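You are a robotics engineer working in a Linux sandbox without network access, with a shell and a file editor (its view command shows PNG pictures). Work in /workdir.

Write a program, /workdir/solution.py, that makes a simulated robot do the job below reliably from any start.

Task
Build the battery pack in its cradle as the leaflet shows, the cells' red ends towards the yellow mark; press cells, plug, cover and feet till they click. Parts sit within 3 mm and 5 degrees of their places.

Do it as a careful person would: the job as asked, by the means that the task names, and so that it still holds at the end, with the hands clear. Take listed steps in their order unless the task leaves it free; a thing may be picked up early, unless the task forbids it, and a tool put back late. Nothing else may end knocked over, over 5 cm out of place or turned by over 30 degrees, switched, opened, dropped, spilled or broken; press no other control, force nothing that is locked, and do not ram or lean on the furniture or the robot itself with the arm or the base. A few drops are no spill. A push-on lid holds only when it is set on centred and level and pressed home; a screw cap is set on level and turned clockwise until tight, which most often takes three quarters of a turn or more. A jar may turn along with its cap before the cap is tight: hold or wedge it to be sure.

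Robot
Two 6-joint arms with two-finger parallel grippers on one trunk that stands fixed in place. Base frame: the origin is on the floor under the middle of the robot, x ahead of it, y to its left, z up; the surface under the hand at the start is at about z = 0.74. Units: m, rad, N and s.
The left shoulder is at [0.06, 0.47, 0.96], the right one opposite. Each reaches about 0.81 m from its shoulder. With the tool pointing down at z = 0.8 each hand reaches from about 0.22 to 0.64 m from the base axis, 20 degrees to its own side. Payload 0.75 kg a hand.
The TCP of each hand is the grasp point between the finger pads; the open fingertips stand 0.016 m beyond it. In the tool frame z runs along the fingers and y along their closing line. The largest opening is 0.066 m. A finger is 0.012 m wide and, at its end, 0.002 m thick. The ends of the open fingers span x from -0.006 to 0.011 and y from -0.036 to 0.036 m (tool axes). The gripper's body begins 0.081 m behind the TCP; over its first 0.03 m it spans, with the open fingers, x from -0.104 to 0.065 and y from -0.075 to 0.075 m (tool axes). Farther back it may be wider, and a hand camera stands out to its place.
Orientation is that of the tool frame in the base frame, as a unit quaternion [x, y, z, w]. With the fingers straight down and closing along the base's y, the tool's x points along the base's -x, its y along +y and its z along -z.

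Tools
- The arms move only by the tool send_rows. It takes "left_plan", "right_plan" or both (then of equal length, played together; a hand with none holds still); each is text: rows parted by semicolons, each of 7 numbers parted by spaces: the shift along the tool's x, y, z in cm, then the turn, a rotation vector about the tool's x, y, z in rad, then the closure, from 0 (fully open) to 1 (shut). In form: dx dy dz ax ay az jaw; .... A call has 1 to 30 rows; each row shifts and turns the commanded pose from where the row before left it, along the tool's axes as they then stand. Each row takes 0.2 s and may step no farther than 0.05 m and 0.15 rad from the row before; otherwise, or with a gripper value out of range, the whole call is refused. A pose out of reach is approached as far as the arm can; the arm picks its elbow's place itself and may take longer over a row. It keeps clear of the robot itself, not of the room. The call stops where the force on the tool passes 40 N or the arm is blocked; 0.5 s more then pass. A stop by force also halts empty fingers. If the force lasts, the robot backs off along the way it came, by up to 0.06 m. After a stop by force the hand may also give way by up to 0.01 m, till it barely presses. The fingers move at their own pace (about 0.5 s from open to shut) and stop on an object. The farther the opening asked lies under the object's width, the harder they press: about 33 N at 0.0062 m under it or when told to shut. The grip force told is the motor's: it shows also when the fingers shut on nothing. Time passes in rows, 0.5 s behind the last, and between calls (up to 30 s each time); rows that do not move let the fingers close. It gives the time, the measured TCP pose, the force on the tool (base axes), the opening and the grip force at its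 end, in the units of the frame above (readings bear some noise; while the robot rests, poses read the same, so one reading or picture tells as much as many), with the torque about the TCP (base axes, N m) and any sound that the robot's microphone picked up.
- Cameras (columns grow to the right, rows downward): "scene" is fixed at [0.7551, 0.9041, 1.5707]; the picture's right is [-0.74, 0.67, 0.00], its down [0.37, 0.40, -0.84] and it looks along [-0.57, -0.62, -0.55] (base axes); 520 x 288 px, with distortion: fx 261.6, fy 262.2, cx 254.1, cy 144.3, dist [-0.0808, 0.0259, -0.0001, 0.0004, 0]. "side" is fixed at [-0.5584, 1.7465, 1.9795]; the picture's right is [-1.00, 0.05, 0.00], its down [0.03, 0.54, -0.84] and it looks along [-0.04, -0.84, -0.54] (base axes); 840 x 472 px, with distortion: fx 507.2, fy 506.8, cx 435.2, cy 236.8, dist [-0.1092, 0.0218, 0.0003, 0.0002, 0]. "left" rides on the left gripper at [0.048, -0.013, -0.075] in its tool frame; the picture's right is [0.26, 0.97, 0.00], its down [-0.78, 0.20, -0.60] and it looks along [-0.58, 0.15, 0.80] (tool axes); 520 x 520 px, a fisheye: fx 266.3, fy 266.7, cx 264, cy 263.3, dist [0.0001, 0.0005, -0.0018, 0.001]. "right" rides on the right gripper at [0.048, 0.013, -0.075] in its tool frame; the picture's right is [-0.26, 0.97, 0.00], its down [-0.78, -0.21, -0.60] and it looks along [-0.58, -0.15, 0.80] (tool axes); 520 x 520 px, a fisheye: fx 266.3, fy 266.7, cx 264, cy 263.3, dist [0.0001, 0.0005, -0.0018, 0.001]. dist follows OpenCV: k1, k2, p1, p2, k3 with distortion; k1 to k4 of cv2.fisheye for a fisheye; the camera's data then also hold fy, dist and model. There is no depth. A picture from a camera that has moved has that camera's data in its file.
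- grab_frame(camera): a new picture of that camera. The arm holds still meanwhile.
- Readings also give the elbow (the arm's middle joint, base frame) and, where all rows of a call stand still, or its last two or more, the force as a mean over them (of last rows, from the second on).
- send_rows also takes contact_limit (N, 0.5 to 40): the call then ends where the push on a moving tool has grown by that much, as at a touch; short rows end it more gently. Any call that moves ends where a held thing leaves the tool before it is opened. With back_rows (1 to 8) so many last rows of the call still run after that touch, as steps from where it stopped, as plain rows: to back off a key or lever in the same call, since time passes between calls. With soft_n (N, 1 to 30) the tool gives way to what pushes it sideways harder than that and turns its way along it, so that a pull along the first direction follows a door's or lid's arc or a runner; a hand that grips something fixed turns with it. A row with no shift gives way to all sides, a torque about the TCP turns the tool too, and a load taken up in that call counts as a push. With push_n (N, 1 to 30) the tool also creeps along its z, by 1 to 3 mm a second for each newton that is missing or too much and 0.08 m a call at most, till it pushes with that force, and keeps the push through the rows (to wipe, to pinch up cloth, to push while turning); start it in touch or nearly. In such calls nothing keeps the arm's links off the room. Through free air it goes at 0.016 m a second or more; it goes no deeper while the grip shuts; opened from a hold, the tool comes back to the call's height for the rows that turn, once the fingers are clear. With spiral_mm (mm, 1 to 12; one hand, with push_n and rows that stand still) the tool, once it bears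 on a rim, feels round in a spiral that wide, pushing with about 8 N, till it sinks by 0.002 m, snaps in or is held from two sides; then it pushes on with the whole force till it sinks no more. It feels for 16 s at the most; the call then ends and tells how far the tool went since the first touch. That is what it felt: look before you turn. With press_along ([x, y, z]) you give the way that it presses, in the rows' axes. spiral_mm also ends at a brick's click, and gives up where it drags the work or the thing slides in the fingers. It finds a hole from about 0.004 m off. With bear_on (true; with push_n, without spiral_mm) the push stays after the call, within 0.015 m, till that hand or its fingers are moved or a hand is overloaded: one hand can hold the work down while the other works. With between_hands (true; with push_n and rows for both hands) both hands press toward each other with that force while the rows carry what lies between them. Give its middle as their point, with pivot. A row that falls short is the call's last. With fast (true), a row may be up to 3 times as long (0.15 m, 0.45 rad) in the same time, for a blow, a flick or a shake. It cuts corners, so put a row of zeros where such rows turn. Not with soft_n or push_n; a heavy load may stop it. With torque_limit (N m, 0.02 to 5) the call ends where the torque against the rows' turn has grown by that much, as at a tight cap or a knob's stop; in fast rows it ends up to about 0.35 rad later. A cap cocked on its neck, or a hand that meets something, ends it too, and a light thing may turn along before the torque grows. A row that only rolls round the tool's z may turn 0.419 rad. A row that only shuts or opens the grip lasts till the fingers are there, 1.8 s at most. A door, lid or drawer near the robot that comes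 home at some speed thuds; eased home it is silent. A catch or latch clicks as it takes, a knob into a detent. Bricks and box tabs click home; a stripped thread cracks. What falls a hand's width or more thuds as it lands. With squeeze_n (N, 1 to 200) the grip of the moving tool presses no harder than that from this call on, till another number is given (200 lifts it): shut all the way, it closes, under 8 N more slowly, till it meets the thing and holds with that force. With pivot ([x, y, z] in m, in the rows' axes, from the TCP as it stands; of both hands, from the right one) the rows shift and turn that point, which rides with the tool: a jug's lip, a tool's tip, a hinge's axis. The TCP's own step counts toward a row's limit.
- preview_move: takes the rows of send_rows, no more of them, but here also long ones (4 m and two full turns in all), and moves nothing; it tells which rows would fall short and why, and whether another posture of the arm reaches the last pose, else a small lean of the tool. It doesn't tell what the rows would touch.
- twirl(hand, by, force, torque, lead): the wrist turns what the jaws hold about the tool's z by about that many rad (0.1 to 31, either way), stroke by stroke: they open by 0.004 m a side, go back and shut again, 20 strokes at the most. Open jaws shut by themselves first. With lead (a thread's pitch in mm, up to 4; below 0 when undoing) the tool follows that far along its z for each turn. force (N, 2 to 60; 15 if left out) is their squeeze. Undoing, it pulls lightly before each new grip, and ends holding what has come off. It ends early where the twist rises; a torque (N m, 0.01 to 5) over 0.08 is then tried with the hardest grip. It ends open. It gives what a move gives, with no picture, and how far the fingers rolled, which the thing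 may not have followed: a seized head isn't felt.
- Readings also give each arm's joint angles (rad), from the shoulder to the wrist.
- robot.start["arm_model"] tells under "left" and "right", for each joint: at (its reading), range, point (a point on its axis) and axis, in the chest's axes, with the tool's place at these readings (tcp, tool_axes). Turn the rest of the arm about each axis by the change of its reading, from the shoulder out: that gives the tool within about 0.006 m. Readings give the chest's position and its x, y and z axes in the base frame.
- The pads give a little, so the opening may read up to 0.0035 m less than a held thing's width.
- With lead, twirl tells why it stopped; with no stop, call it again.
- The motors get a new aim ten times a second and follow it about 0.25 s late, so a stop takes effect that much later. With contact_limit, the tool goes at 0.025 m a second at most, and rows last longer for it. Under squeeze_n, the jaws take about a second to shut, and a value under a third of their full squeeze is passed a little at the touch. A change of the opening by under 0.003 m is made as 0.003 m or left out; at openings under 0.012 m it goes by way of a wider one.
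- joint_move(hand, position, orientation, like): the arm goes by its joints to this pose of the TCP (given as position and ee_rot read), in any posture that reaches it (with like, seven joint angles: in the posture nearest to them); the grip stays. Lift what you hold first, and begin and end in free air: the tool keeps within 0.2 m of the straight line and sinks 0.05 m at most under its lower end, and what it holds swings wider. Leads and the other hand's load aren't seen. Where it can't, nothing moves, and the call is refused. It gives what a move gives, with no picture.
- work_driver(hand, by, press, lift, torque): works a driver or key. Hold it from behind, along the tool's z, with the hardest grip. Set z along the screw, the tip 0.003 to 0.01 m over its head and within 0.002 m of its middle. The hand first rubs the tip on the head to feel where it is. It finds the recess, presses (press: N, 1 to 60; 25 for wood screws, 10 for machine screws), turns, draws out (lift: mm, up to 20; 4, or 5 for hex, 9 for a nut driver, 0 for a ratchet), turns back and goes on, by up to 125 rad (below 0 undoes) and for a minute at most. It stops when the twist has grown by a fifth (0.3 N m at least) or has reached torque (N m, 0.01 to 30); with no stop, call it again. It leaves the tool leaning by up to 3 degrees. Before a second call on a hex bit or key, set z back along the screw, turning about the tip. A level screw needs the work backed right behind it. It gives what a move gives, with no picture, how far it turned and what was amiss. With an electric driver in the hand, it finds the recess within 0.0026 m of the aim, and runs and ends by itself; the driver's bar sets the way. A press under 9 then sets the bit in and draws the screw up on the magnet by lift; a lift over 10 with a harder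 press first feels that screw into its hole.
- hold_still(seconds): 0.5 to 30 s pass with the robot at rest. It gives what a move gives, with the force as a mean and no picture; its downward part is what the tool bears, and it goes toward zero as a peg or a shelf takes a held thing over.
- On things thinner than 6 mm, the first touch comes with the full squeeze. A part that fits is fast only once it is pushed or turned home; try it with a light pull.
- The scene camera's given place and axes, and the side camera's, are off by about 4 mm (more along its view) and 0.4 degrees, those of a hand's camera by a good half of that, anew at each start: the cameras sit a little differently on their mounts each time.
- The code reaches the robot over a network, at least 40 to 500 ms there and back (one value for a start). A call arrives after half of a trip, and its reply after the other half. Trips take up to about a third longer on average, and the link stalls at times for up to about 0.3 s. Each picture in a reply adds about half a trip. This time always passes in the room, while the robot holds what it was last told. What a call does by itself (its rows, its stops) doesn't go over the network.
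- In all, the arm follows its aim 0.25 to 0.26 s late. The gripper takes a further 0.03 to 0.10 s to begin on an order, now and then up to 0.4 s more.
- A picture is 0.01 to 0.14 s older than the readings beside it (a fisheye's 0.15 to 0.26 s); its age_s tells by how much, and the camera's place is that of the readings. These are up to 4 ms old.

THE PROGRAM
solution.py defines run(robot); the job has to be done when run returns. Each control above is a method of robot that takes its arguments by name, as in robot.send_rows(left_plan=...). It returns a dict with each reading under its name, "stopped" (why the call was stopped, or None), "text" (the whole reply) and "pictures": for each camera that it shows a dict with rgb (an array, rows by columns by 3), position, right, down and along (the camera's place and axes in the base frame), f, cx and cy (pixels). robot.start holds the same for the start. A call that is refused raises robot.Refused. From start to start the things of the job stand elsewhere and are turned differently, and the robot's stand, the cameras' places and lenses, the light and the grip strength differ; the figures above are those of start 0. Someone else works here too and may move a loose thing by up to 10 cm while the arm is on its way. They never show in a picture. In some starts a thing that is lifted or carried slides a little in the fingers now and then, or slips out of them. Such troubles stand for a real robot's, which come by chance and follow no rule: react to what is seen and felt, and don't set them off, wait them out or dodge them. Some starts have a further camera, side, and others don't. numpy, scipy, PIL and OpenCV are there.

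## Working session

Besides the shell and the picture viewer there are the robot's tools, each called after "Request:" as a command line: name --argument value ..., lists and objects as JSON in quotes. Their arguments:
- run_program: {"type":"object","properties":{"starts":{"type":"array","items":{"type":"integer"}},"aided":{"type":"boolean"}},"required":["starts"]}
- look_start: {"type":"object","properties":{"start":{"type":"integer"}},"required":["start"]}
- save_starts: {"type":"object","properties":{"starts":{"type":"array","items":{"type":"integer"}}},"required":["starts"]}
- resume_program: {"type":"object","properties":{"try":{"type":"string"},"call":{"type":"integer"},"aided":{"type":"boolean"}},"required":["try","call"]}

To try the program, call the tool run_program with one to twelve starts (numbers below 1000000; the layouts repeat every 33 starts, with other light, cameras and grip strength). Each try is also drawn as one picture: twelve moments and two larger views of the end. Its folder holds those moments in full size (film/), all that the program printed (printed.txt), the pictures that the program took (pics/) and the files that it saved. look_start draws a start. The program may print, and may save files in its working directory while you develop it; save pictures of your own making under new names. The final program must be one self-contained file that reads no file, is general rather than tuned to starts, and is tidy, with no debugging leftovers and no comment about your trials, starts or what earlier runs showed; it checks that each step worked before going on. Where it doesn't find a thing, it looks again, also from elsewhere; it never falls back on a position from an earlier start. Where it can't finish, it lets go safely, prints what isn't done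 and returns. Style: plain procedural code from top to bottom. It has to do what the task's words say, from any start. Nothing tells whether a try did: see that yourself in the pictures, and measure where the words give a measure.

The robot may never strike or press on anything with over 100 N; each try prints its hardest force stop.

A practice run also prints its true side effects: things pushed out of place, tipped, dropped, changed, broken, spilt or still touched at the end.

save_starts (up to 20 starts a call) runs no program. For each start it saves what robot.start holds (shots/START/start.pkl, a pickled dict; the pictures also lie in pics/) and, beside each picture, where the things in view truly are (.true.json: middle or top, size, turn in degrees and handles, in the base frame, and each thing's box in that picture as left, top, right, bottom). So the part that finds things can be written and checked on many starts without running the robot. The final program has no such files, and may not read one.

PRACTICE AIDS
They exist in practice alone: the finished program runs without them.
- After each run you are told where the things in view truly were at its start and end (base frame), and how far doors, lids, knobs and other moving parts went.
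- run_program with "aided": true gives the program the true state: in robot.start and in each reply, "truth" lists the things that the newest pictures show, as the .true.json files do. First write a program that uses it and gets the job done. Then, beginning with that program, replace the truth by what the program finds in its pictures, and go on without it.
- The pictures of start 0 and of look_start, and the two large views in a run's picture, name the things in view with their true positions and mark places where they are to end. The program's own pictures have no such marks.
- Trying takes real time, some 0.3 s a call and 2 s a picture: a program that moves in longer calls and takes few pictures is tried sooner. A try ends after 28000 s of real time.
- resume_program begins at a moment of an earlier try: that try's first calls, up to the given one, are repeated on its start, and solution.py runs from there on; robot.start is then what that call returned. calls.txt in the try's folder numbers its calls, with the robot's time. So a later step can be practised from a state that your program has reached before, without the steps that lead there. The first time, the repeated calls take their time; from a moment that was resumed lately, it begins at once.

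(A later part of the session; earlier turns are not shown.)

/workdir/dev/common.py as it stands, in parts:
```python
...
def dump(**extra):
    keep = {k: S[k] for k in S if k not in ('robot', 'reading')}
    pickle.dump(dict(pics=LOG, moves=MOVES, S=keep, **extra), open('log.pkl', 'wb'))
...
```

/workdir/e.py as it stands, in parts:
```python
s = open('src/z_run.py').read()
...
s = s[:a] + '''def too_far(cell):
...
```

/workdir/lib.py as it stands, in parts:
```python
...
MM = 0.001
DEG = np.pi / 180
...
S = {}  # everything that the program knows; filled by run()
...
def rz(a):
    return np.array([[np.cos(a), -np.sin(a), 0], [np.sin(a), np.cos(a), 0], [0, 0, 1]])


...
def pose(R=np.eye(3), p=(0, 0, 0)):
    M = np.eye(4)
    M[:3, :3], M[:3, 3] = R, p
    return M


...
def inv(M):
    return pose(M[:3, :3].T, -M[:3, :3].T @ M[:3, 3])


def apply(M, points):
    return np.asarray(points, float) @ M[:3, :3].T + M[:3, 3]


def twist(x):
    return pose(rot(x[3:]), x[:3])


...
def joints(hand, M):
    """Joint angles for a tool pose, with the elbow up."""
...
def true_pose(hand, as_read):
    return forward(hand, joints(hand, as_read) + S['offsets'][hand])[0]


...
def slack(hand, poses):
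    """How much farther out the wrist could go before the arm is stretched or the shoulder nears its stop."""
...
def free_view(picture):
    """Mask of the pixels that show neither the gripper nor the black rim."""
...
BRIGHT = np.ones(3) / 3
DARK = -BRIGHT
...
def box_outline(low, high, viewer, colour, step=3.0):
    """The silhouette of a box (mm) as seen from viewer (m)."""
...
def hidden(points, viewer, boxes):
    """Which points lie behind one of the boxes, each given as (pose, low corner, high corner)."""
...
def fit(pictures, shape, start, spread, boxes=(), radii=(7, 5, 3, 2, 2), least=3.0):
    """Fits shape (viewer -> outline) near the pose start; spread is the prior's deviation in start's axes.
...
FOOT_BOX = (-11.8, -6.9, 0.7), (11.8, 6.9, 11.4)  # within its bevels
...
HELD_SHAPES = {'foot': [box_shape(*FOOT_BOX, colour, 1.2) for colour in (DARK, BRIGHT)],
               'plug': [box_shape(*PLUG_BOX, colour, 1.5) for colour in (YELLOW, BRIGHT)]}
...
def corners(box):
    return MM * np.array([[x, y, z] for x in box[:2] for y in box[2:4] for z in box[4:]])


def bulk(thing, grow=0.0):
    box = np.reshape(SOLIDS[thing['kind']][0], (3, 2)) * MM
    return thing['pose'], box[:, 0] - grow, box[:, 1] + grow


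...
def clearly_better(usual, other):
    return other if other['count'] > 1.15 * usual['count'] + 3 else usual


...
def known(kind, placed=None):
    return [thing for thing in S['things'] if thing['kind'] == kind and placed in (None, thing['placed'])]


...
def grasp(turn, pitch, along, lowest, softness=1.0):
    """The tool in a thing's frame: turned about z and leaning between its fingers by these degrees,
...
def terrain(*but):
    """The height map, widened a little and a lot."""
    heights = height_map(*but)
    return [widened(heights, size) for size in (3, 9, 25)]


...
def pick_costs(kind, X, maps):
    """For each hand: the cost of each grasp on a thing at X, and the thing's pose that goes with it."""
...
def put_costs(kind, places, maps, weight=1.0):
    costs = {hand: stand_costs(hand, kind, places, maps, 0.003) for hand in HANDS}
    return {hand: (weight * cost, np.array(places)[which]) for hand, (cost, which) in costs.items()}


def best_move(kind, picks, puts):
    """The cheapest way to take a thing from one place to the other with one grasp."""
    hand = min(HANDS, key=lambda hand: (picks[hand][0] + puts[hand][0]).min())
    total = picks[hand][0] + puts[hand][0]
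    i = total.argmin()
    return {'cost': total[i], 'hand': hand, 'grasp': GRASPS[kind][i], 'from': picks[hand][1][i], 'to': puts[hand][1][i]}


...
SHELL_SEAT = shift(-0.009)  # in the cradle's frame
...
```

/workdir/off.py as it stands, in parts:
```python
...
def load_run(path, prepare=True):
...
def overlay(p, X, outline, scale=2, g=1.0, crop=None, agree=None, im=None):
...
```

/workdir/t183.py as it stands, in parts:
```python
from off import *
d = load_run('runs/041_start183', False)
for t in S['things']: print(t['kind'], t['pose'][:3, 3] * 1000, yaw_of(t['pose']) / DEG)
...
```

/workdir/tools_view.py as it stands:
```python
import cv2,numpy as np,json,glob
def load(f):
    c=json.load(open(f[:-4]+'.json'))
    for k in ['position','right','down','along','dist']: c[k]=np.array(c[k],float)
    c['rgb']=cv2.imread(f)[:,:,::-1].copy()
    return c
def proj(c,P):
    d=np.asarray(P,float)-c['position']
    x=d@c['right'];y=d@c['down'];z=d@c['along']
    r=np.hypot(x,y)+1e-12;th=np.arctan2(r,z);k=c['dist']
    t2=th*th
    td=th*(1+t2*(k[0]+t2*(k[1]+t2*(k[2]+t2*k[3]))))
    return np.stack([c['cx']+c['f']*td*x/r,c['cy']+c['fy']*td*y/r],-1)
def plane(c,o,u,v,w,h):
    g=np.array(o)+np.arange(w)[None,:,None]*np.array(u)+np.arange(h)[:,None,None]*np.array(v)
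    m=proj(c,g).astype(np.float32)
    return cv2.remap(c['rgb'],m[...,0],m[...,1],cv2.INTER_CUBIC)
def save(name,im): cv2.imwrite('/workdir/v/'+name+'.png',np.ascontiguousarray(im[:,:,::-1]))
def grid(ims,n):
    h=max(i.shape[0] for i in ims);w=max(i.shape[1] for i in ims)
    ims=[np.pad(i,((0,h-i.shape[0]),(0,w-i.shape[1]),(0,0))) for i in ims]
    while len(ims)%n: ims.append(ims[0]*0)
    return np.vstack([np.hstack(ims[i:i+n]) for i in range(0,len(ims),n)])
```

View /workdir/v/a.png

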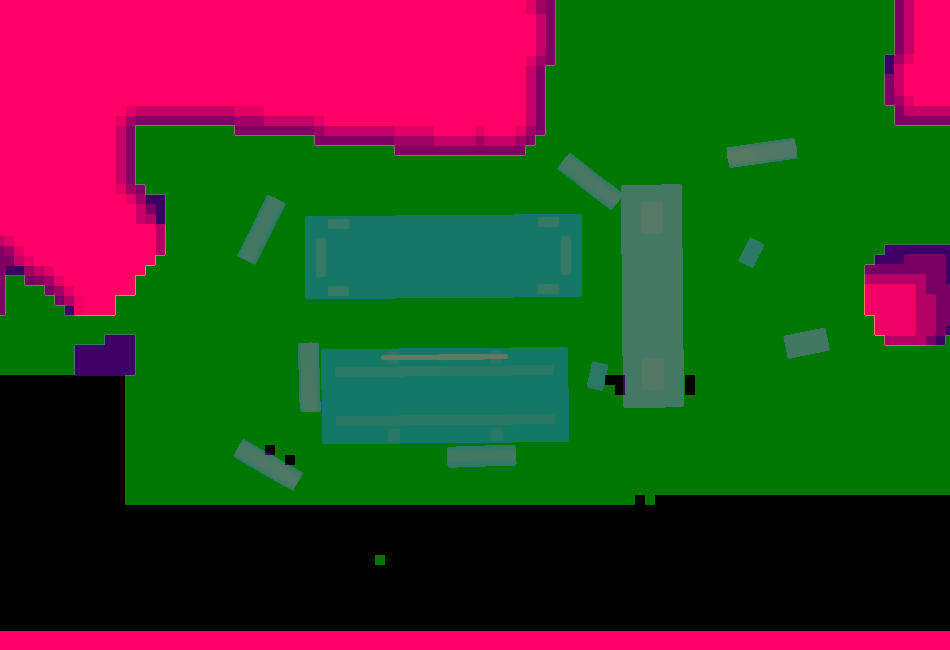

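```bash
cd /workdir && cat > t183b.py <<'EOF'
from off import *
d = load_run('runs/041_start183', False)
shell, = known('shell'); seat = S['cradle'] @ SHELL_SEAT
hand = 'left'
for turn in (0, 180):
    print('turn', turn, '(pick slack / put slack, roll)')
    for pitch in range(-48, 49, 12):
        row = []
        for along in (-95, -75, -60, -45, -30, 0):
            G = grasp(turn, pitch, along, 1.5); A, B = shell['pose'] @ G, seat @ G
            row.append('%4.0f/%4.0f %4.1f %4.1f' % (slack(hand, A) * 1000, slack(hand, B) * 1000, joints(hand, A)[5], joints(hand, B)[5]))
        print('%4d' % pitch, ' | '.join(row))
maps = terrain(shell); puts = put_costs('shell', [seat], maps, 2.5)
for dyaw in range(-40, 61, 10):
    X = shell['pose'] @ pose(rz(dyaw * DEG))
    print(dyaw, best_move('shell', pick_costs('shell', X, None), puts)['cost'])
EOF
timeout 200 ./py t183b.py; grep -h "PLAN shell" runs/0{30,33,34,35,39,41}_start*/notes.txt | grep spot | cut -c1-120 | awk '{print $7,$9,$10,$12,$13,$14,$15,$16,$17,$18}' | sort -n | tail -22
```

```text
turn 0 (pick slack / put slack, roll)
 -48 -178/  56  2.8  1.9 | -159/  48  2.8  1.8 | -144/  42  2.8  1.8 | -130/  35  2.8  1.7 | -115/  27  2.8  1.7 |  -86/  12  2.8  1.6
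 -36 -134/  52  2.8  1.6 | -114/  43  2.8  1.5 | -100/  36  2.8  1.5 |  -85/  28  2.8  1.4 |  -71/  20  2.8  1.4 |  -42/   3  2.8  1.2
 -24  -89/  39  2.9  1.3 |  -70/  29  2.8  1.2 |  -56/  20  2.8  1.2 |  -41/  12  2.8  1.1 |  -27/   3  2.8  1.1 |    2/ -15  2.8  1.0
 -12  -45/  18  2.9  1.0 |  -26/   7  2.8  1.0 |  -12/  -2  2.8  1.0 |    3/ -11  2.8  0.9 |   17/ -20  2.8  0.9 |   46/ -40  2.8  0.9
   0   -1/  -7  2.8  0.9 |   18/ -20  2.8  0.9 |   32/ -29  2.8  0.9 |   46/ -39  2.8  0.9 |   60/ -49  2.8  0.8 |   88/ -70  2.8  0.8
  12   40/ -37  2.8  0.9 |   59/ -50  2.8  0.8 |   73/ -60  2.7  0.8 |   87/ -71  2.7  0.8 |  101/ -81  2.7  0.8 |  129/-103  2.7  0.8
  24   77/ -68  2.6  0.8 |   95/ -82  2.6  0.8 |  109/ -93  2.5  0.8 |  123/-104  2.5  0.8 |  137/-115  2.4  0.8 |  164/-137  2.3  0.8
  36  106/-102  2.1  0.8 |  124/-117  1.9  0.8 |  138/-128  1.8  0.8 |  152/-139  1.6  0.8 |  165/-150  1.5  0.8 |  192/-173  1.2  0.8
  48  124/-138  0.9  0.9 |  142/-153  0.8  0.9 |  156/-164  0.7  0.8 |  169/-175  0.6  0.8 |  182/-187  0.5  0.8 |  209/-211  0.4  0.8
turn 180 (pick slack / put slack, roll)
 -48  122/-130 -2.2 -2.3 |  140/-145 -2.3 -2.3 |  154/-156 -2.4 -2.3 |  167/-168 -2.5 -2.3 |  181/-179 -2.5 -2.3 |  207/-203 -2.6 -2.3
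 -36  101/ -95 -1.0 -2.3 |  120/-109 -1.2 -2.3 |  134/-120 -1.3 -2.3 |  147/-132 -1.4 -2.3 |  161/-143 -1.6 -2.3 |  188/-166 -1.8 -2.4
 -24   71/ -62 -0.5 -2.3 |   89/ -76 -0.6 -2.3 |  103/ -86 -0.6 -2.3 |  117/ -97 -0.6 -2.3 |  131/-108 -0.7 -2.4 |  159/-130 -0.8 -2.4
 -12   33/ -31 -0.4 -2.3 |   51/ -44 -0.4 -2.3 |   66/ -54 -0.4 -2.3 |   80/ -64 -0.4 -2.3 |   94/ -74 -0.4 -2.3 |  122/ -96 -0.5 -2.4
   0  -10/  -2 -0.3 -2.2 |    9/ -14 -0.3 -2.2 |   24/ -24 -0.3 -2.3 |   38/ -33 -0.3 -2.3 |   52/ -43 -0.3 -2.3 |   80/ -64 -0.3 -2.3
  12  -54/  23 -0.3 -2.1 |  -35/  11 -0.3 -2.1 |  -20/   3 -0.3 -2.2 |   -6/  -6 -0.3 -2.2 |    8/ -16 -0.3 -2.2 |   37/ -35 -0.3 -2.3
  24  -98/  42 -0.3 -1.8 |  -79/  32 -0.3 -1.9 |  -65/  24 -0.3 -1.9 |  -50/  15 -0.3 -2.0 |  -36/   7 -0.3 -2.0 |   -7/ -11 -0.3 -2.1
  36 -143/  54 -0.3 -1.5 | -123/  44 -0.3 -1.6 | -109/  37 -0.3 -1.7 |  -94/  30 -0.3 -1.7 |  -80/  22 -0.3 -1.7 |  -51/   6 -0.3 -1.9
  48 -187/  56 -0.3 -1.2 | -168/  47 -0.3 -1.3 | -153/  41 -0.3 -1.3 | -139/  34 -0.3 -1.4 | -124/  27 -0.3 -1.4 |  -95/  12 -0.4 -1.5
-40 inf
-30 inf
-20 inf
-10 inf
0 inf
10 inf
20 inf
30 9.325302968632377
40 4.8889888563320465
50 2.896092464140377
60 2.82663597371836
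2.9 0 0 [466.5 215.4 739.4] to [405. 210. 740.]
3.1 0 0 [404.2 122.1 738.1] to [375. 105. 740.]
4.3 0 0 [465.4 125.8 740.3] to [420. 150. 740.]
4.5 0 0 [386.4 114.1 738.5] to [420. 135. 740.]
4.5 5 6 [456.5 178.3 739.8] to [600. 225. 740.]
4.8 1 0 [424.6 274.9 738.3] to [375. 270. 740.]
5.3 0 0 [385.3 141. 739.5] to [510. 120. 740.]
6.5 0 0 [386.2 114.8 739. ] to [510. 105.
7.6 0 0 [385.8 141.3 739.5] to [510. 120. 740.]
9.0 6 6 [483.3 179.5 741.6] to [420. 165. 740.]
9.5 18 18 [519.4 189.8 742.2] to [420. 165. 740.]
10.2 12 11 [518.6 190.4 742. ] to [420. 165.
10.9 0 0 [491.3 174.9 739.4] to [480. 165. 740.]
11.2 11 11 [398.2 162. 738.1] to [435. 150. 740.]
11.3 6 6 [483.7 139.4 739.6] to [525. 120. 740.]
12.3 12 11 [398.6 163.9 738.1] to [405. 150. 740.]
16.7 0 0 [520.8 190.3 740.5] to [495. 165. 740.]
21.7 6 6 [483.3 138.1 739.7] to [435. 135. 740.]
29.6 5 6 [518.3 237.5 737.7] to [510. 255. 740.]
```

```bash
cd /workdir && cat > tgrip.py <<'EOF'
import glob, re, numpy as np
from collections import Counter
N = Counter()
for f in sorted(glob.glob('runs/0[34][0-9]_start*/notes.txt')):
    if '173' in f: continue
    L = open(f).read().split('\n'); kind = None; seq = []
    for l in L + [' PLAN x']:
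        if ' PLAN ' in l:
            if seq:
                N[kind] += 1
                tot = np.sum([s[1] for s in seq], 0); bad = any(not s[0] for s in seq)
                big = np.abs(tot[:3]).max() > {'cell': 5, 'plug': 3.5, 'foot': 2.5}.get(kind, 5) or np.abs(tot[3:]).max() > 6
                if big or bad and kind != 'foot': print(f[5:-10], kind, ''.join('+-'[not s[0]] for s in seq), tot.round(1), 'w', seq[0][2], 'share', [s[3] for s in seq][:4], res)
                if kind == 'foot': N['foot ends' if float(seq[0][2]) > 18 else 'foot sides', res] += 1
            kind = l.split()[2] if len(l.split()) > 2 else None; seq = []; res = ''
        elif ' grip ' in l:
            v = [float(x) for x in re.findall(r'\[([^\]|(]*)\]', l)[0].split()]
            seq.append(('True' in l, v, l.split()[-1], max(float(x) for x in re.findall(r', ([\d.]+)\)', l))))
        elif ' PUT ' in l: res += l.split()[-1][0]
        elif 'spiral' in l: res += 's'
        elif ' TIPS' in l: res += 't'
        elif 'left the tool' in l: res += '!'
print(N)
EOF
timeout 100 ./py tgrip.py | cut -c1-900; cat src/c_shapes.py | sed -n 60,149p
```

```text
030_start102 shell +++++ [  2.8   3.1 -12.8   1.5  -8.   -2.4] w 57.2 share [0.98, 0.97, 0.98, 0.51] ssF
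030_start102 cell +++ [ 3.2  0.  -1.7  0.   8.2 -1. ] w 17.0 share [0.93, 0.87, 0.87] T
030_start104 shell +++++++ [ 0.2 -0.6  6.6  0.  -3.8 -0.2] w 57.5 share [0.96, 0.97, 0.96, 0.95] sssT
030_start106 cell +++++ [ 1.  -0.1  0.6  0.   8.5 -0.1] w 16.9 share [0.98, 1.0, 0.96, 0.86] ssT
030_start107 plug ++ [-3.4 -0.1  3.6 -0.4 -8.8  0. ] w 39.1 share [0.82, 0.85] 
034_start123 foot ++ [ 3.3 -0.1 -0.1  0.   0.2  0.2] w 12.4 share [0.84, 1.0] 
034_start125 cover +++++++++ [-7.1 -2.9 -9.7  1.   9.4 -2.5] w 57.3 share [0.97, 0.95, 0.91, 0.94] sssstT
034_start127 foot -++ [-0.7 -5.1  0.   0.  -0.1 -0.3] w 22.2 share [0.33, 0.76, 0.66] T
034_start144 plug +++ [ 0.2 -0.3 -2.1  0.2 -7.9  0. ] w 39.0 share [0.95, 0.82, 1.0] tT
034_start145 plug +++ [ 0.7 -0.1 -0.6  0.3 -7.4 -0.2] w 39.2 share [0.94, 0.81, 0.84] T
034_start145 foot -+ [-0.4  4.6  0.   0.  -0.1  0.2] w 22.1 share [0.42, 0.5] 
034_start146 foot ++ [ 3.6 -0.1  0.   0.   0.  -0.1] w 12.3 share [0.94, 0.71] 
035_start147 cell +++ [ 0.5 -0.1  0.5  0.   8.8  0.8] w 17.2 share [0.51, 0.66, 0.75] T
035_start148 cover +++ [ 2.8 -0.3 -6.1  0.2 -6.4  0.1] w 57.4 share [1.0, 1.0, 0.98] T
035_start148 foot -+- [0.  3.4 0.  0.  0.  0. ] w 23.9 share [0.2, 0.6, 0.29] tT
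035_start149 foot +++ [-2.7 -0.8  0.  -0.3  0.1 -0.3] w 12.2 share [1.0, 0.61, 0.85] tF
035_start150 shell ++ [-0.3 -0.2 -6.  -0.4  3.9 -0.1] w 57.3 share [0.89, 0.99] 
035_start152 foot -++ [-0.2  2.6  0.   0.   0.  -0.6] w 22.2 share [0.43, 0.63, 0.62] T
035_start154 foot +++ [ 2.9 -0.9  0.   0.   0.   0.1] w 12.3 share [0.91, 0.77, 0.59] T
035_start154 foot ++ [-0.1 -2.9  0.  -0.1  0.  -0.1] w 21.9 share [0.97, 1.0] 
035_start155 plug +++ [ 1.3 -0.1 -0.2  0.1 -8.7 -0.2] w 39.2 share [0.97, 0.87, 1.0] stT
039_start171 plug +++ [ 0.4 -0.1 -0.2  0.2 -8.6 -0.4] w 39.3 share [1.0, 0.82, 0.89] tT
039_start171 foot ++ [-0.4 -3.1  0.   0.1  0.   0.2] w 22.1 share [0.97, 1.0] 
039_start178 shell +++ [-1.6  0.3 -6.2  0.1 -4.1 -0.4] w 57.3 share [1.0, 0.99, 0.99] T
039_start182 plug +++ [ 1.2 -0.1 -1.2 -0.4 -6.3  0.1] w 39.2 share [0.9, 0.8, 0.8] tT
041_start172 plug +++ [ 0.6 -0.2 -0.9  0.  -8.1 -0.1] w 39.1 share [1.0, 0.84, 0.86] tT
041_start176 cell +++ [ 1.9  0.2 -6.1  0.  16.3  0.3] w 17.1 share [0.74, 0.8, 0.8] T
041_start177 plug +++ [ 1.1  0.2 -1.3 -0.1 -8.1 -0.1] w 39.1 share [0.89, 0.8, 0.83] tT
041_start179 foot +++ [ 0.  -2.9  0.  -0.2  0.   0. ] w 22.0 share [0.73, 0.91, 1.0] T
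041_start180 foot ++ [ 3.5 -0.5  0.   0.  -0.1 -0.1] w 12.3 share [0.79, 1.0] 
041_start181 plug +++ [ 1.   0.1 -1.2  0.  -7.4 -0.1] w 39.0 share [0.85, 0.83, 0.95] stT
041_start181 foot +++ [0.  6.6 0.  0.1 0.  0. ] w 21.9 share [0.78, 1.0, 0.62] F
041_start185 foot +++ [ 0.  -2.6  0.   0.1  0.1  0.2] w 21.9 share [0.88, 0.5, 1.0] T
Counter({'cell': 537, 'foot': 149, 'plug': 126, 'shell': 100, 'cover': 65, 'board': 57, ('foot ends', 'T'): 56, ('foot sides', 'T'): 41, ('foot ends', ''): 22, ('foot sides', ''): 14, ('foot ends', 'tT'): 4, ('foot ends', 'sT'): 4, ('foot sides', 'sT'): 3, ('foot sides', 'tT'): 2, ('foot ends', '!T'): 1, ('foot sides', 'tF'): 1, ('foot ends', 'F'): 1})


def arc(x, first, last, outward, colour):
    angle = np.linspace(first, last, 11)[1:-1]
    c, s, none = np.cos(angle), np.sin(angle), 0 * angle
    places = np.c_[none + x, 8.9 * c, 8.9 * s] * MM
    return np.c_[places, none, -s, c, none + outward, none, none, np.tile(colour, (9, 1))]


def cell_shape(viewer):
    middle = np.arctan2(viewer[2], viewer[1])
    half = np.arccos(min(8.9 * MM / np.hypot(viewer[1], viewer[2]), 0.9))
    near, far = (middle - 0.85 * half, middle + 0.85 * half), (middle + half, middle + 2 * np.pi - half)
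    edges = [arc(21.7, *near, -1, (RED - GREEN) / 2), arc(31.4, *(far if viewer[0] > 0.032 else near), 1, RED),
             arc(-32.2, *(far if viewer[0] < -0.032 else near), -1, GREEN)]
    for angle in (middle - half, middle + half):
        out = np.array([0, np.cos(angle), np.sin(angle)])
        edges += [edge(out * 8.9 + [a, 0, 0], out * 8.9 + [b, 0, 0], out, colour, 2)
                  for a, b, colour in ((-32, 20, GREEN), (23, 30, RED))]
    return np.vstack(edges)


BOARD_BOX = (-61.6, -0.9, 0.5), (61.6, 0.9, 18)
PLUG_BOX = (-8, -19.9, -9.9), (8, 19.9, 9.9)
FOOT_BOX = (-11.8, -6.9, 0.7), (11.8, 6.9, 11.4)  # within its bevels
SHAPES = {'cradle': plate_shape, 'holder': holder_shape, 'shell': shell_shape, 'foot': foot_shape, 'cell': cell_shape,
          'cover': box_shape((-110, -29, 0), (110, 29, 16.2), DARK, 3), 'board': box_shape(*BOARD_BOX, GREEN, 2),
          'plug': box_shape(*PLUG_BOX, BRIGHT, 1.5)}
# In the fingers, a thing may be seen against any ground and in any shade.
HELD_SHAPES = {'foot': [box_shape(*FOOT_BOX, colour, 1.2) for colour in (DARK, BRIGHT)],
               'plug': [box_shape(*PLUG_BOX, colour, 1.5) for colour in (YELLOW, BRIGHT)]}
SHADED_SHAPES = {'board': [box_shape(*BOARD_BOX, EITHER, 2)], 'plug': [box_shape(*PLUG_BOX, EITHER, 1.5)]}


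def mirrored(*boxes):
    """The boxes (x0, x1, y0, y1, z0, z1) and their images on the other sides of both middle lines."""
    return [(*sorted([sx * b[0], sx * b[1]]), *sorted([sy * b[2], sy * b[3]]), *b[4:])
            for b in boxes for sx in (1, -1) for sy in (1, -1)]


# What each thing takes up; the first box is its bulk, which hides what lies behind it.
SOLIDS = {
    'cradle': [(-137, 137, -40, 40, -6, 0)] + mirrored((96, 114, 30, 37, 0, 8), (119, 126, 0, 18, 0, 8)),
    'holder': [(-122, 122, -46, 46, 0, 4)] + mirrored((0, 108, 21, 28, 0, 10), (47, 56, 34, 44, 0, 10)),
    'shell': [(-110, 128, -29, 29, 0, 3)] + mirrored(
        (0, 110, 25, 29, 0, 9), (33, 37, 5, 24, 0, 18), (103, 107, 5, 24, 0, 18), (53, 66, 0, 5, 0, 14),
        *((x - 4, x + 4, y - 1, y + 1, 0, 13) for x in (24, 46, 94) for y in (4, 24.5))),
    'cover': [(-110, 110, -29, 29, 0, 16)] + mirrored((63.5, 92.5, 0, 9.5, 0, 21)),
    'board': [(-62, 62, -1, 1, 0, 18)],
    'plug': [(-8, 8, -20, 20, -10, 10)],
    'foot': [(-12, 12, -7, 7, 0, 12)],
    'red end': [(23, 31, -6, 6, -6, 6)],
    'cell': [(-32, 32, -6.8, 6.8, -6.8, 6.8)] + [
        (x, x + 22, -w, w, -h, h) for x in (-33, -11, 11) for w, h in ((9, 3.5), (3.5, 9))],
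}


def corners(box):
    return MM * np.array([[x, y, z] for x in box[:2] for y in box[2:4] for z in box[4:]])


def bulk(thing, grow=0.0):
    box = np.reshape(SOLIDS[thing['kind']][0], (3, 2)) * MM
    return thing['pose'], box[:, 0] - grow, box[:, 1] + grow


def others(*but):
    """The bulks of all known things that may hide something, but for those given."""
    but += tuple(known('holder') + known('shell') + known('cover', True))
    return [bulk(thing, MM) for thing in S['things'] if not any(thing is one for one in but)]


def raised(kind, offset):
    """By how much that change of pose raises the thing's highest corner."""
    points = corners(SOLIDS[kind][0])
    return (apply(offset, points) - points)[:, 2].max()


def covered(picture, things, grow=2.5):
    """Mask of the pixels that the things, grown by some mm, take up."""
    mask = np.zeros(picture['rgb'].shape[:2], np.uint8)
    to_camera = inv(eye(picture))
    for thing in things:
        box = np.add(SOLIDS[thing['kind']][0], np.array([-1, 1] * 3) * (grow + 1.5 * (thing['kind'] == 'cell')))
        box[5] += 5 * (thing['kind'] == 'shell')
        cuts = np.linspace(box[0], box[1], int((box[1] - box[0]) / 40) + 2)
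        for piece in zip(cuts, cuts[1:]):
            at = pixels(picture, apply(to_camera @ thing['pose'], corners([*piece, *box[2:]])))
            cv2.fillConvexPoly(mask, cv2.convexHull(np.int32(np.round(at))), 1)
    return mask > 0
```

```bash
cd /workdir && sed -n 1,59p src/c_shapes.py; sed -n 140,281p src/b_see.py; cat theld.py
```

```text
# ---------------------------------------------------------------- the things' shapes (mm)
# Each thing has x along its length and z up, from the middle of its underside. The shell's x points to its
# tongue, the cradle's to its mark. Cell and plug are taken from their centres: a cell's x points to its
# red end, the plug's to its comb.

# The silhouettes of the open fingers in the tool frame: ends of each edge and the way out of it.
FINGER_EDGES = [((7.5, 32.8, 16.7), (0.6, 32.4, 15.2), (0, 0, 1)), ((7.5, -33.3, 16.7), (0.6, -32.6, 15.3), (0, 0, 1)),
                ((-1.05, 32.25, 12.01), (-16.46, 36.15, -41.5), (-1, -1, 0)),
                ((-1.45, -32.28, 12.11), (-17.68, -35.61, -41.22), (-1, 1, 0)),
                ((8.62, 34.4, 14.78), (11.53, 62.45, -21.17), (1, 1, 0.5)),
                ((8.44, -34.94, 14.76), (12.53, -63.35, -20.83), (1, -1, 0.5))]
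CRADLE_TOP = TABLE + 6 * MM
# The plate's ends are left out in the middle, where the end stops could be taken for them.
PLATE_EDGES = np.vstack([*(edge((-137, 39.9 * s, 0), (137, 39.9 * s, 0), (0, s, 0), BRIGHT, 4, 5) for s in (1, -1)),
                         *(edge((137 * e, 21 * s, 0), (137 * e, 37 * s, 0), (e, 0, 0), BRIGHT, 2)
                           for s in (1, -1) for e in (1, -1))])
MARK_EDGES = np.vstack([edge((135.6, -22, 0), (135.6, 22, 0), (1, 0, 0), YELLOW),
                        *(edge((128, 21.8 * s, 0), (135.6, 21.8 * s, 0), (0, s, 0), YELLOW, 2) for s in (1, -1))])
TONGUE_EDGES = np.vstack([edge((126.7, -27, 3.7), (126.7, 27, 3.7), (1, 0, 0), YELLOW, 2),
                          *(edge((111, 27.1 * s, 3.7), (126.7, 27.1 * s, 3.7), (0, s, 0), YELLOW, 2) for s in (1, -1))])
DIVIDERS = [(np.eye(4), MM * np.array([x - 1.5, y, 0]), MM * np.array([x + 1.5, y + 19, 17.5]))
            for x in (-105, -35, 35, 105) for y in (-24, 5)]
X_FOR_Z = [2, 1, 0, 5, 4, 3, 8, 7, 6, 9, 10, 11]  # the columns of an outline, with x and z swapped


def plate_shape(viewer):
    return PLATE_EDGES


def cradle_shape(viewer):
    return np.vstack([PLATE_EDGES, MARK_EDGES])


def holder_shape(viewer):
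    return rectangle(-121.8, 121.8, -45.9, 45.9, 3, BLUE, 5, 4)


def shell_shape(viewer):
    """The silhouette and, till the cover is on, the tongue and the metal contacts that face the viewer."""
    if known('cover', True):
        return box_outline((-110, -29, 0), (110, 29, 24.2), viewer, DARK, 2)
    body = box_outline((-110, -28.9, 0), (110, 28.9, 7), viewer, DARK)
    edges = [body[body[:, 0] < 0.1095], TONGUE_EDGES]
    for x, facing in [(bay + 33.1 * end, -end) for bay in (-70, 0, 70) for end in (1, -1)]:
        if (viewer[0] - x * MM) * facing > 0.3 * viewer[2]:
            edges += [rectangle(7.4, 15, y - 3.65, y + 3.65, x, BRIGHT, 1.7)[:, X_FOR_Z] for y in (14.5, -14.5)]
    edges = np.vstack(edges)
    return edges[~hidden(edges[:, :3], viewer, DIVIDERS)]


def box_shape(low, high, colour, step):
    return lambda viewer: box_outline(low, high, viewer, colour, step)


def foot_shape(viewer):
    """The top, which is lighter than the sides and than the shade around them."""
    return rectangle(-11.5, 11.5, -6.6, 6.6, 12, BRIGHT, 1.2)

# ---------------------------------------------------------------- fitting outlines
# An outline is an array with one row for each edge point: place, direction of the edge, a direction
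# that points out of the thing, and the mix of red, green and blue that is higher inside than outside.

BRIGHT = np.ones(3) / 3
DARK = -BRIGHT
YELLOW = np.array([0.5, 0.5, -1])
GREEN = np.array([-0.6, 1, -0.4])
RED = np.array([1, -0.6, -0.4])
BLUE = np.array([-0.8, -0.2, 1])
EITHER = np.zeros(3)  # stands for brighter or darker


def edge(a, b, outward, colour, step=3.0, margin=1.0):
    """Edge points from a to b, both in mm."""
    a, b = np.array(a, float), np.array(b, float)
    length = np.linalg.norm(b - a)
    t = np.linspace(margin / length, 1 - margin / length, max(2, int(length / step)))[:, None]
    return np.hstack([(a + (b - a) * t) * MM, np.tile(np.r_[(b - a) / length, outward, colour], (len(t), 1))])


def rectangle(x0, x1, y0, y1, z, colour, step=3.0, margin=1.0):
    return np.vstack([edge((x0, y0, z), (x1, y0, z), (0, -1, 0), colour, step, margin),
                      edge((x0, y1, z), (x1, y1, z), (0, 1, 0), colour, step, margin),
                      edge((x0, y0, z), (x0, y1, z), (-1, 0, 0), colour, step, margin),
                      edge((x1, y0, z), (x1, y1, z), (1, 0, 0), colour, step, margin)])


def box_outline(low, high, viewer, colour, step=3.0):
    """The silhouette of a box (mm) as seen from viewer (m)."""
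    limits = np.array([low, high], float)
    facing = np.array([viewer / MM < limits[0], viewer / MM > limits[1]])
    edges = []
    for i, j in ((1, 2), (0, 2), (0, 1)):
        for si, sj in ((0, 0), (0, 1), (1, 0), (1, 1)):
            if facing[si, i] != facing[sj, j]:
                ends, outward = limits.copy(), np.zeros(3)
                ends[:, i], ends[:, j] = limits[si, i], limits[sj, j]
                outward[[i, j]] = 2 * si - 1, 2 * sj - 1
                edges.append(edge(ends[0], ends[1], outward, colour, step, 0.6))
    return np.vstack(edges) if edges else np.zeros((0, 12))


def hidden(points, viewer, boxes):
    """Which points lie behind one of the boxes, each given as (pose, low corner, high corner)."""
    behind = np.zeros(len(points), bool)
    for frame, low, high in boxes:
        origin = apply(inv(frame), viewer)
        rays = apply(inv(frame), points) - origin + 1e-12
        near, far = np.sort([(np.array(low) - origin) / rays, (np.array(high) - origin) / rays], 0)
        behind |= near.max(1) < np.minimum(far.min(1), 0.995)
    return behind


def find_edges(picture, M, outline, radius):
    """For each outline point the best edge within radius pixels: place, normal, strength, in view."""
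    P = outline[:, :3]
    at = pixels(picture, apply(M, P))
    along = unit(pixels(picture, apply(M, P + outline[:, 3:6] * 1e-4)) - at)
    normal = along[:, ::-1] * [1, -1]
    normal *= np.sign(((pixels(picture, apply(M, P + outline[:, 6:9] * 1e-4)) - at) * normal).sum(1))[:, None]
    steps = np.arange(-radius - 1, radius + 1.01, 0.5)
    comb = (at[:, None, None] + steps[:, None, None] * normal[:, None, None]
            + np.array([-1.3, 0, 1.3])[:, None] * along[:, None, None])
    either = ~outline[:, 9:].any(1, keepdims=True)
    profile = (sample(picture['smooth'], comb).mean(2) * (outline[:, 9:] + either * BRIGHT)[:, None]).sum(2)
    free = sample(picture['free'], comb[:, :, 1]) > 0.99
    slope = (profile[:, :-2] - profile[:, 2:]) * (free[:, :-2] & free[:, 2:])
    slope = np.where(either, np.abs(slope), slope)
    peaks = slope[:, 1:-1] * ((slope[:, 1:-1] >= slope[:, :-2]) & (slope[:, 1:-1] >= slope[:, 2:]))
    best = (peaks * (1 - 0.5 * (steps[2:-2] / radius) ** 2)).argmax(1)
    rows = np.arange(len(P))
    a, b, c = (slope[rows, best + i] for i in range(3))
    offset = steps[best + 2] + 0.25 * np.clip((a - c) / (a - 2 * b + c - 1e-6), -1, 1)
    middle = len(steps) // 2
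    return at + offset[:, None] * normal, normal, peaks[rows, best], free[:, middle - 2:middle + 3].all(1)


def fit(pictures, shape, start, spread, boxes=(), radii=(7, 5, 3, 2, 2), least=3.0):
    """Fits shape (viewer -> outline) near the pose start; spread is the prior's deviation in start's axes.

    Gives the pose, the information that the pictures hold on it, the number of edge points
    in view, the number of those that agree, and their share."""
    prior = np.diag(1 / np.square(spread))
    X, info, count, in_view = start, np.zeros((6, 6)), 0, 0
    for radius in radii:
        views = []
        for picture in pictures:
            camera = eye(picture)
            outline = shape(apply(inv(X), camera[:3, 3]))
            outline = outline[~hidden(apply(X, outline[:, :3]), camera[:3, 3], boxes)]
            if len(outline) > 5:
                views.append((picture, inv(camera), outline[:, :3],
                              *find_edges(picture, inv(camera) @ X, outline, radius)))
        for _ in range(3):
            info, pull, count, in_view = np.zeros((6, 6)), np.zeros(6), 0, 0
            for picture, to_camera, P, found, normal, strength, free in views:
                M = to_camera @ X
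                points = apply(M, P)
                at = pixels(picture, points)
                miss = ((at - found) * normal).sum(1)
                slope = np.stack([((pixels(picture, points + d * 1e-5) - at) * normal).sum(1)
                                  for d in M[:3, :3].T], 1) / 1e-5
                J = np.hstack([slope, np.cross(P, slope)])
                trust = free * np.clip(strength / least - 1, 0, 1)
                weight = trust / (1 + (miss / (0.3 * radius)) ** 2) ** 2 / (0.45 * radius) ** 2
                info, pull = info + J.T @ (J * weight[:, None]), pull + J.T @ (weight * miss)
                count, in_view = count + int(((trust > 0) & (np.abs(miss) < 1)).sum()), in_view + free.sum()
            X = X @ twist(-np.linalg.solve(info + prior, pull + prior @ untwist(inv(start) @ X)))
    return {'pose': X, 'info': info, 'in view': in_view, 'count': count, 'share': count / max(in_view, 1)}


def scan(picture, shape, start, reach, turn, boxes=()):
    """The pose on the plane of start, within reach and turn of it, where the outline meets most edges."""
    camera = eye(picture)
    outline = shape(apply(inv(start), camera[:3, 3]))
    outline = outline[~hidden(apply(start, outline[:, :3]), camera[:3, 3], boxes)]
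    outline = outline[::max(1, len(outline) // 70)]
    if len(outline) < 6:
        return start
    blurred = cv2.GaussianBlur(picture['smooth'], (0, 0), 1.5)
    slopes = [cv2.Sobel(blurred, -1, dx, 1 - dx) / 8 * picture['free'][..., None] for dx in (1, 0)]
    step = max(3.0 * np.linalg.norm(camera[:3, 3] - start[:3, 3]) / picture['f'], reach / 14)
    grid = np.arange(-int(reach / step), int(reach / step) + 1) * step
    shifts = np.stack(np.meshgrid(grid, grid, [0]), -1).reshape(-1, 3)
    turns = int(turn * np.abs(outline[:, :2]).max() / step / 1.5) + 1
    best = (-1, start)
    for angle in np.linspace(-turn, turn, 2 * turns + 1):
        X = start @ pose(rz(angle))
        M = inv(camera) @ X
        points = apply(M, outline[:, :3])
        at = pixels(picture, points)
        normal = unit(pixels(picture, apply(M, outline[:, :3] + outline[:, 3:6] * 1e-4)) - at)[:, ::-1] * [1, -1]
        outward = pixels(picture, apply(M, outline[:, :3] + outline[:, 6:9] * 1e-4)) - at
        normal *= np.sign((outward * normal).sum(1))[:, None]
        moved = pixels(picture, (points + (shifts @ M[:3, :3].T)[:, None]).astype(np.float32))
        drop = -sum((sample(slopes[i], moved) * (outline[:, 9:] * normal[:, i:i + 1])).sum(2) for i in (0, 1))
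        score = np.sqrt(np.clip(drop, 0, 12)).sum(1)
        if score.max() > best[0]:
            best = (score.max(), X @ shift(*shifts[score.argmax()]))
    return best[1]
"""collects held pictures of a kind from runs -> held_KIND.pkl : list of sequences"""
from off import *
import sys
kind = sys.argv[1]; out = []
for run in sorted(glob.glob('runs/02[1-9]_start*') + glob.glob('runs/019_start*') + glob.glob('runs/0[3-9]*_start*')):
    try: d = load_run(run, False)
    except Exception as e: continue
    notes = [l for l in open(run + '/notes.txt')]
    cur = None; k = None
    for l in notes:
        i = int(l.split('|')[1].split(']')[0]); w = l.split('] ', 1)[1].split()
        if w[0] == 'PLAN': k = w[1]; cur = None
        if w[0] == 'grip' and k == kind:
            p = d['pics'][i]
            if cur is None:
                th = [t for t in p['things'] if t['kind'] == kind and 'grip' in t and not t['placed']]
                fr = true_pose(p['hand'], p['tool'])
                f0 = [f for f in d['fits'] if f['pics'] == [i]][0]
                cur = dict(run=run[5:], grip=inv(fr) @ f0['start'], pics=[], S={k_: S[k_] for k_ in ('offsets', 'mount')}); out.append(cur)
            cur['pics'].append({k_: v for k_, v in p.items() if k_ != 'things'})
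pickle.dump(out, open(f'held_{kind}.pkl', 'wb'))
print(len(out), sum(len(c['pics']) for c in out))
```

```bash
cd /workdir && cat > theld2.py <<'EOF'
"""held sequences of a kind with start grip, measured grips and outcome -> held2_KIND.pkl"""
from off import *
import sys, re
kind = sys.argv[1]; out = []
for run in sorted(glob.glob('runs/03[03459]_start*') + glob.glob('runs/04*_start*')):
    try: d = load_run(run, False)
    except Exception as e: continue
    cur = None; k = None
    for l in open(run + '/notes.txt'):
        i = int(l.split('|')[1].split(']')[0]); w = l.split('] ', 1)[1].split()
        if w[0] == 'PLAN': k = w[1]; cur = None; spot = 'spot' in l
        if w[0] == 'grip' and k == kind:
            p = d['pics'][i]; fr = true_pose(p['hand'], p['tool'])
            g = inv(fr) @ [f for f in d['fits'] if f['pics'] == [i]][0]['start']
            if cur is None:
                cur = dict(run=run[5:], grip=g, pics=[], grips=[], res='spot' if spot else '', S={k_: S[k_] for k_ in ('offsets', 'mount')}); out.append(cur)
            v = np.array([float(x) for x in re.findall(r'\[([^\]|(]*)\]', l)[0].split()]) * ([MM] * 3 + [DEG] * 3)
            cur['grips'].append(g @ twist(v)); cur['pics'].append({k_: v for k_, v in p.items() if k_ != 'things'})
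        elif cur is not None:
            cur['res'] += {'PUT': w[-1][0], 'TIPS': 't', 'FELT': 's'}.get(w[0], '') + 's' * ('spiral' in l)
pickle.dump(out, open(f'held2_{kind}.pkl', 'wb'))
print(len(out), sum(len(c['pics']) for c in out))
EOF
timeout 550 ./py theld2.py foot; cat > tfootm.py <<'EOF'
from off import *
import sys
C = pickle.load(open('held2_foot.pkl', 'rb'))
C = [c for c in C if c['res'] == 'T' and len(c['pics']) == 3 and (c['pics'][0]['opening'] > 0.018) == (sys.argv[1] == 'ends')]
ims = []
for c in C[::max(1, len(C) // 16)][:16]:
    S.update(c['S'])
    for p in c['pics']:
        X = true_pose(p['hand'], p['tool']) @ c['grips'][-1]
        cr = corners((-11.8, 11.8, -6.9, 6.9, 0.7, 11.4))
        im = overlay(p, X, cr, 2, 0.7, crop=80)
        ims.append(im)
save('a', grid(ims, 9))
EOF
./py tfootm.py ends
```

```text
147 407
```

View /workdir/v/a.png

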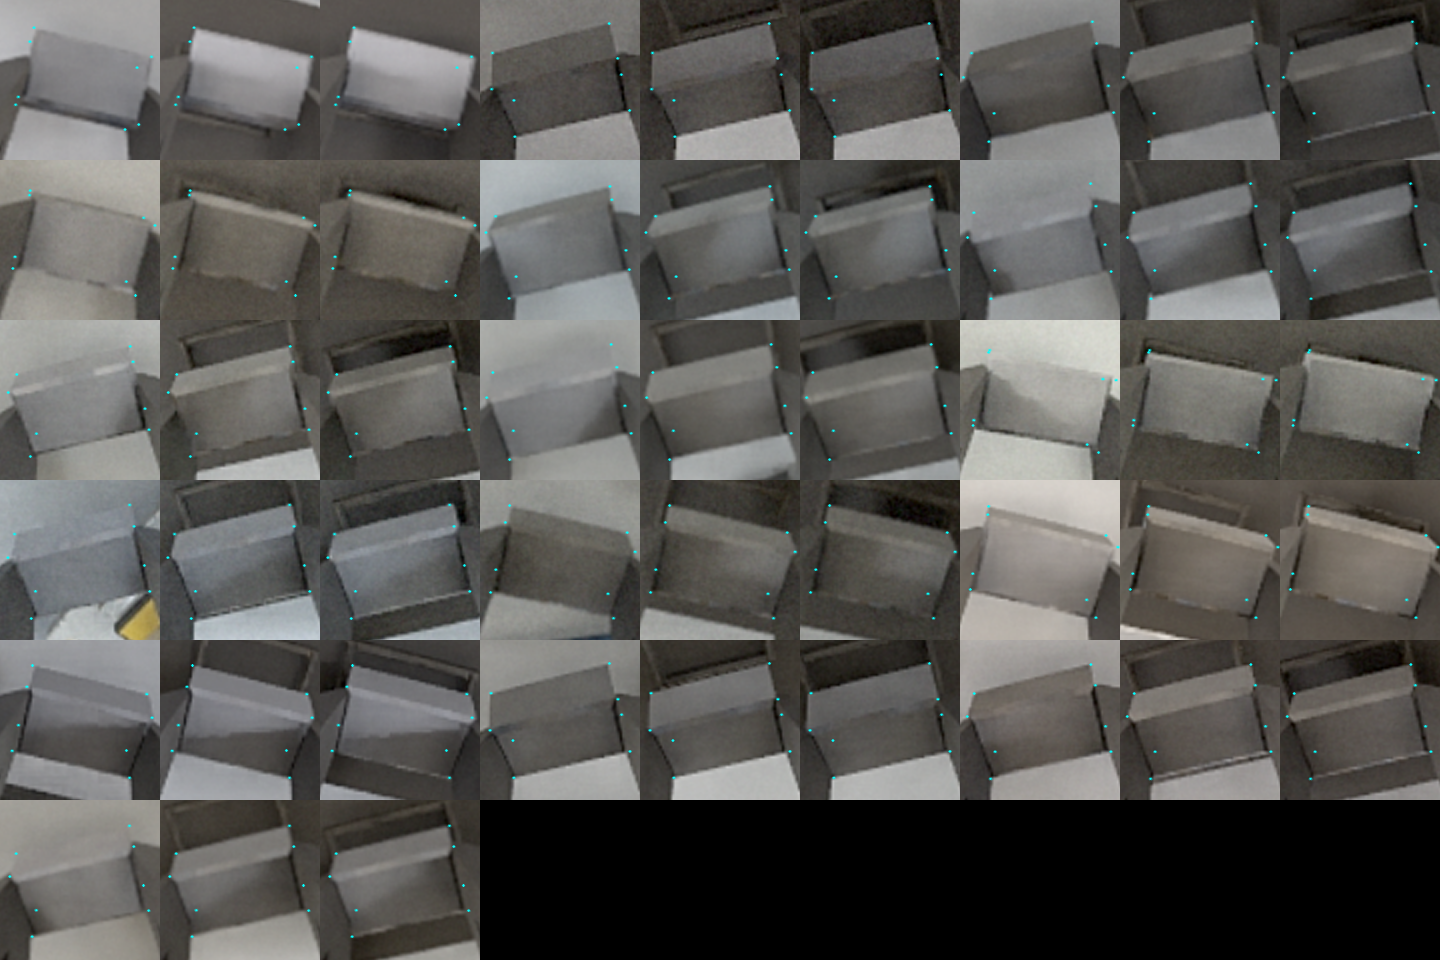

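```bash
cd /workdir && sed -i "s/cur\['pics'\].append({k_: v for k_, v in p.items() if k_ != 'things'})/cur['pics'].append(p)/" theld2.py && timeout 400 ./py theld2.py foot && cat > tfootg.py <<'EOF'
from off import *
import sys
C = pickle.load(open('held2_foot.pkl', 'rb'))
def by_ground(X, pack):
    def shape(viewer):
        edges = box_outline(*FOOT_BOX, viewer, DARK, 1.2)
        beyond = apply(X, viewer + 3 * (edges[:, :3] - viewer))
        edges[hidden(beyond, apply(X, viewer), pack), 9:] = BRIGHT
        return edges
    return shape
def meas(picture, grip, mode):
    frame = true_pose(picture['hand'], picture['tool']); X = frame @ grip
    closing = np.abs(grip[1, :3]) > 0.7
    pack = [bulk(t) for t in picture['things'] if t['kind'] == 'cover']
    usual = HELD_SHAPES['foot'] if mode == 'old' else [by_ground(X, pack)]
    extra = HELD_SHAPES['foot'] if mode == 'both' else []
    results = []
    for shapes, slide, turn, radii in ((usual + extra, 0.0008, 1 * DEG, (5, 3, 2, 2)), (usual, 0.005, 8 * DEG, (16, 12, 9, 7, 5, 3, 2, 2))):
        spread = np.r_[np.where(closing, 0.0005, slide), np.where(closing, turn, 1 * DEG)]
        spread[np.abs(grip[2, :3]).argmax()], spread[3:] = 0.0002, 0.5 * DEG
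        results.append(max([fit([picture], shape, X, spread, (), radii) for shape in shapes], key=lambda r: r['count']))
    r = clearly_better(*results)
    return (inv(frame) @ r['pose'], r) if r['share'] >= 0.45 and r['count'] >= 10 or mode != 'old' and r['share'] > 0.35 and r['count'] >= 10 else (grip, r)
stats = {m: [] for m in ('old', 'ground', 'both')}
for c in C:
    if c['res'] in ('spot', ''): continue
    S.update(c['S']); line = []
    for p in c['pics']:
        p['smooth'] = cv2.GaussianBlur(p['rgb'].astype(np.float32), (0, 0), 0.7); p['free'] = free_view(p)
    worst = 0
    for mode in stats:
        g = c['grip']; seq = []
        for p in c['pics'][:3]:
            g, r = meas(p, g, mode); e = (inv(c['grips'][:3][-1]) @ g)[:2, 3] * 1000
            seq.append('%.1f(%d)' % (e[np.abs(e).argmax()], r['count']))
        worst = max(worst, np.abs(e).max()); line.append(' '.join(seq))
        if c['res'] == 'T': stats[mode].append(np.abs(e).max())
    if worst > 0.8 or c['res'] != 'T': print(c['run'], c['res'], 'ends' if p['opening'] > 0.018 else 'side', ' | '.join(line))
    for p in c['pics']: del p['smooth'], p['free']
for m, v in stats.items(): print(m, len(v), np.percentile(v, [50, 90, 100]))
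EOF
timeout 170 ./py tfootg.py
```

```text
147 407
030_start102 tT ends -0.3(43) -0.4(43) 0.0(43) | -0.3(43) -0.4(43) 0.0(43) | -0.3(43) -0.4(43) 0.0(43)
034_start128 ssT side -1.2(27) -0.2(18) -0.0(22) | -1.2(27) -0.2(18) -0.1(31) | -1.2(27) -0.2(18) -0.1(31)
034_start130 ssT ends 0.3(28) 0.3(39) 0.0(40) | 0.3(28) 0.3(39) 0.0(40) | 0.3(28) 0.3(39) 0.0(40)
034_start146 sT ends 0.2(34) -0.0(18) 0.0(32) | 0.2(34) 0.1(33) 0.1(32) | 0.2(34) 0.1(33) 0.1(32)
035_start147 tT ends 0.1(40) 0.0(39) 0.0(27) | 0.1(40) 0.0(39) 0.0(27) | 0.1(40) 0.0(39) 0.0(27)
035_start148 tT ends -3.4(7) 0.0(21) 0.0(12) | -3.4(7) -3.4(12) -3.4(12) | -3.4(7) -3.4(12) -3.4(12)
035_start149 tF side -0.3(46) -0.1(28) -0.0(39) | -0.3(46) -0.2(43) -0.1(45) | -0.3(46) -0.2(43) -0.1(45)
035_start149 tT ends -0.2(41) -0.1(41) -0.0(39) | -0.2(41) -0.1(41) -0.0(39) | -0.2(41) -0.1(41) -0.0(39)
035_start150 ssT ends -0.2(41) -0.2(30) 0.0(31) | -0.2(41) -0.2(30) 0.0(31) | -0.2(41) -0.2(30) 0.0(31)
039_start190 sT ends 0.2(36) -0.1(39) -0.0(36) | 0.2(36) -0.1(39) -0.0(36) | 0.2(36) -0.1(39) -0.0(36)
039_start191 tT side -0.1(27) -0.2(33) -0.0(35) | -0.1(27) -0.2(33) -0.0(35) | -0.1(27) -0.2(33) -0.0(35)
041_start175 ssT side -0.2(30) -0.1(29) -0.0(32) | -0.2(30) -0.1(29) -0.0(32) | -0.2(30) -0.1(29) -0.0(32)
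041_start176 tT side -0.7(30) -0.0(34) 0.0(31) | -0.7(30) -0.0(34) 0.0(31) | -0.7(30) -0.0(34) 0.0(31)
041_start181 F ends -4.2(25) -0.1(33) -0.0(16) | -4.2(25) -4.5(20) -4.5(21) | -4.2(25) -4.5(20) -4.5(21)
041_start181 ssT side -0.2(33) -0.1(28) -0.0(24) | -0.2(33) -0.1(28) -0.0(24) | -0.2(33) -0.1(28) -0.0(24)
old 96 [0.03 0.05 0.05]
ground 96 [0.04 0.05 0.25]
both 96 [0.04 0.05 0.25]
```

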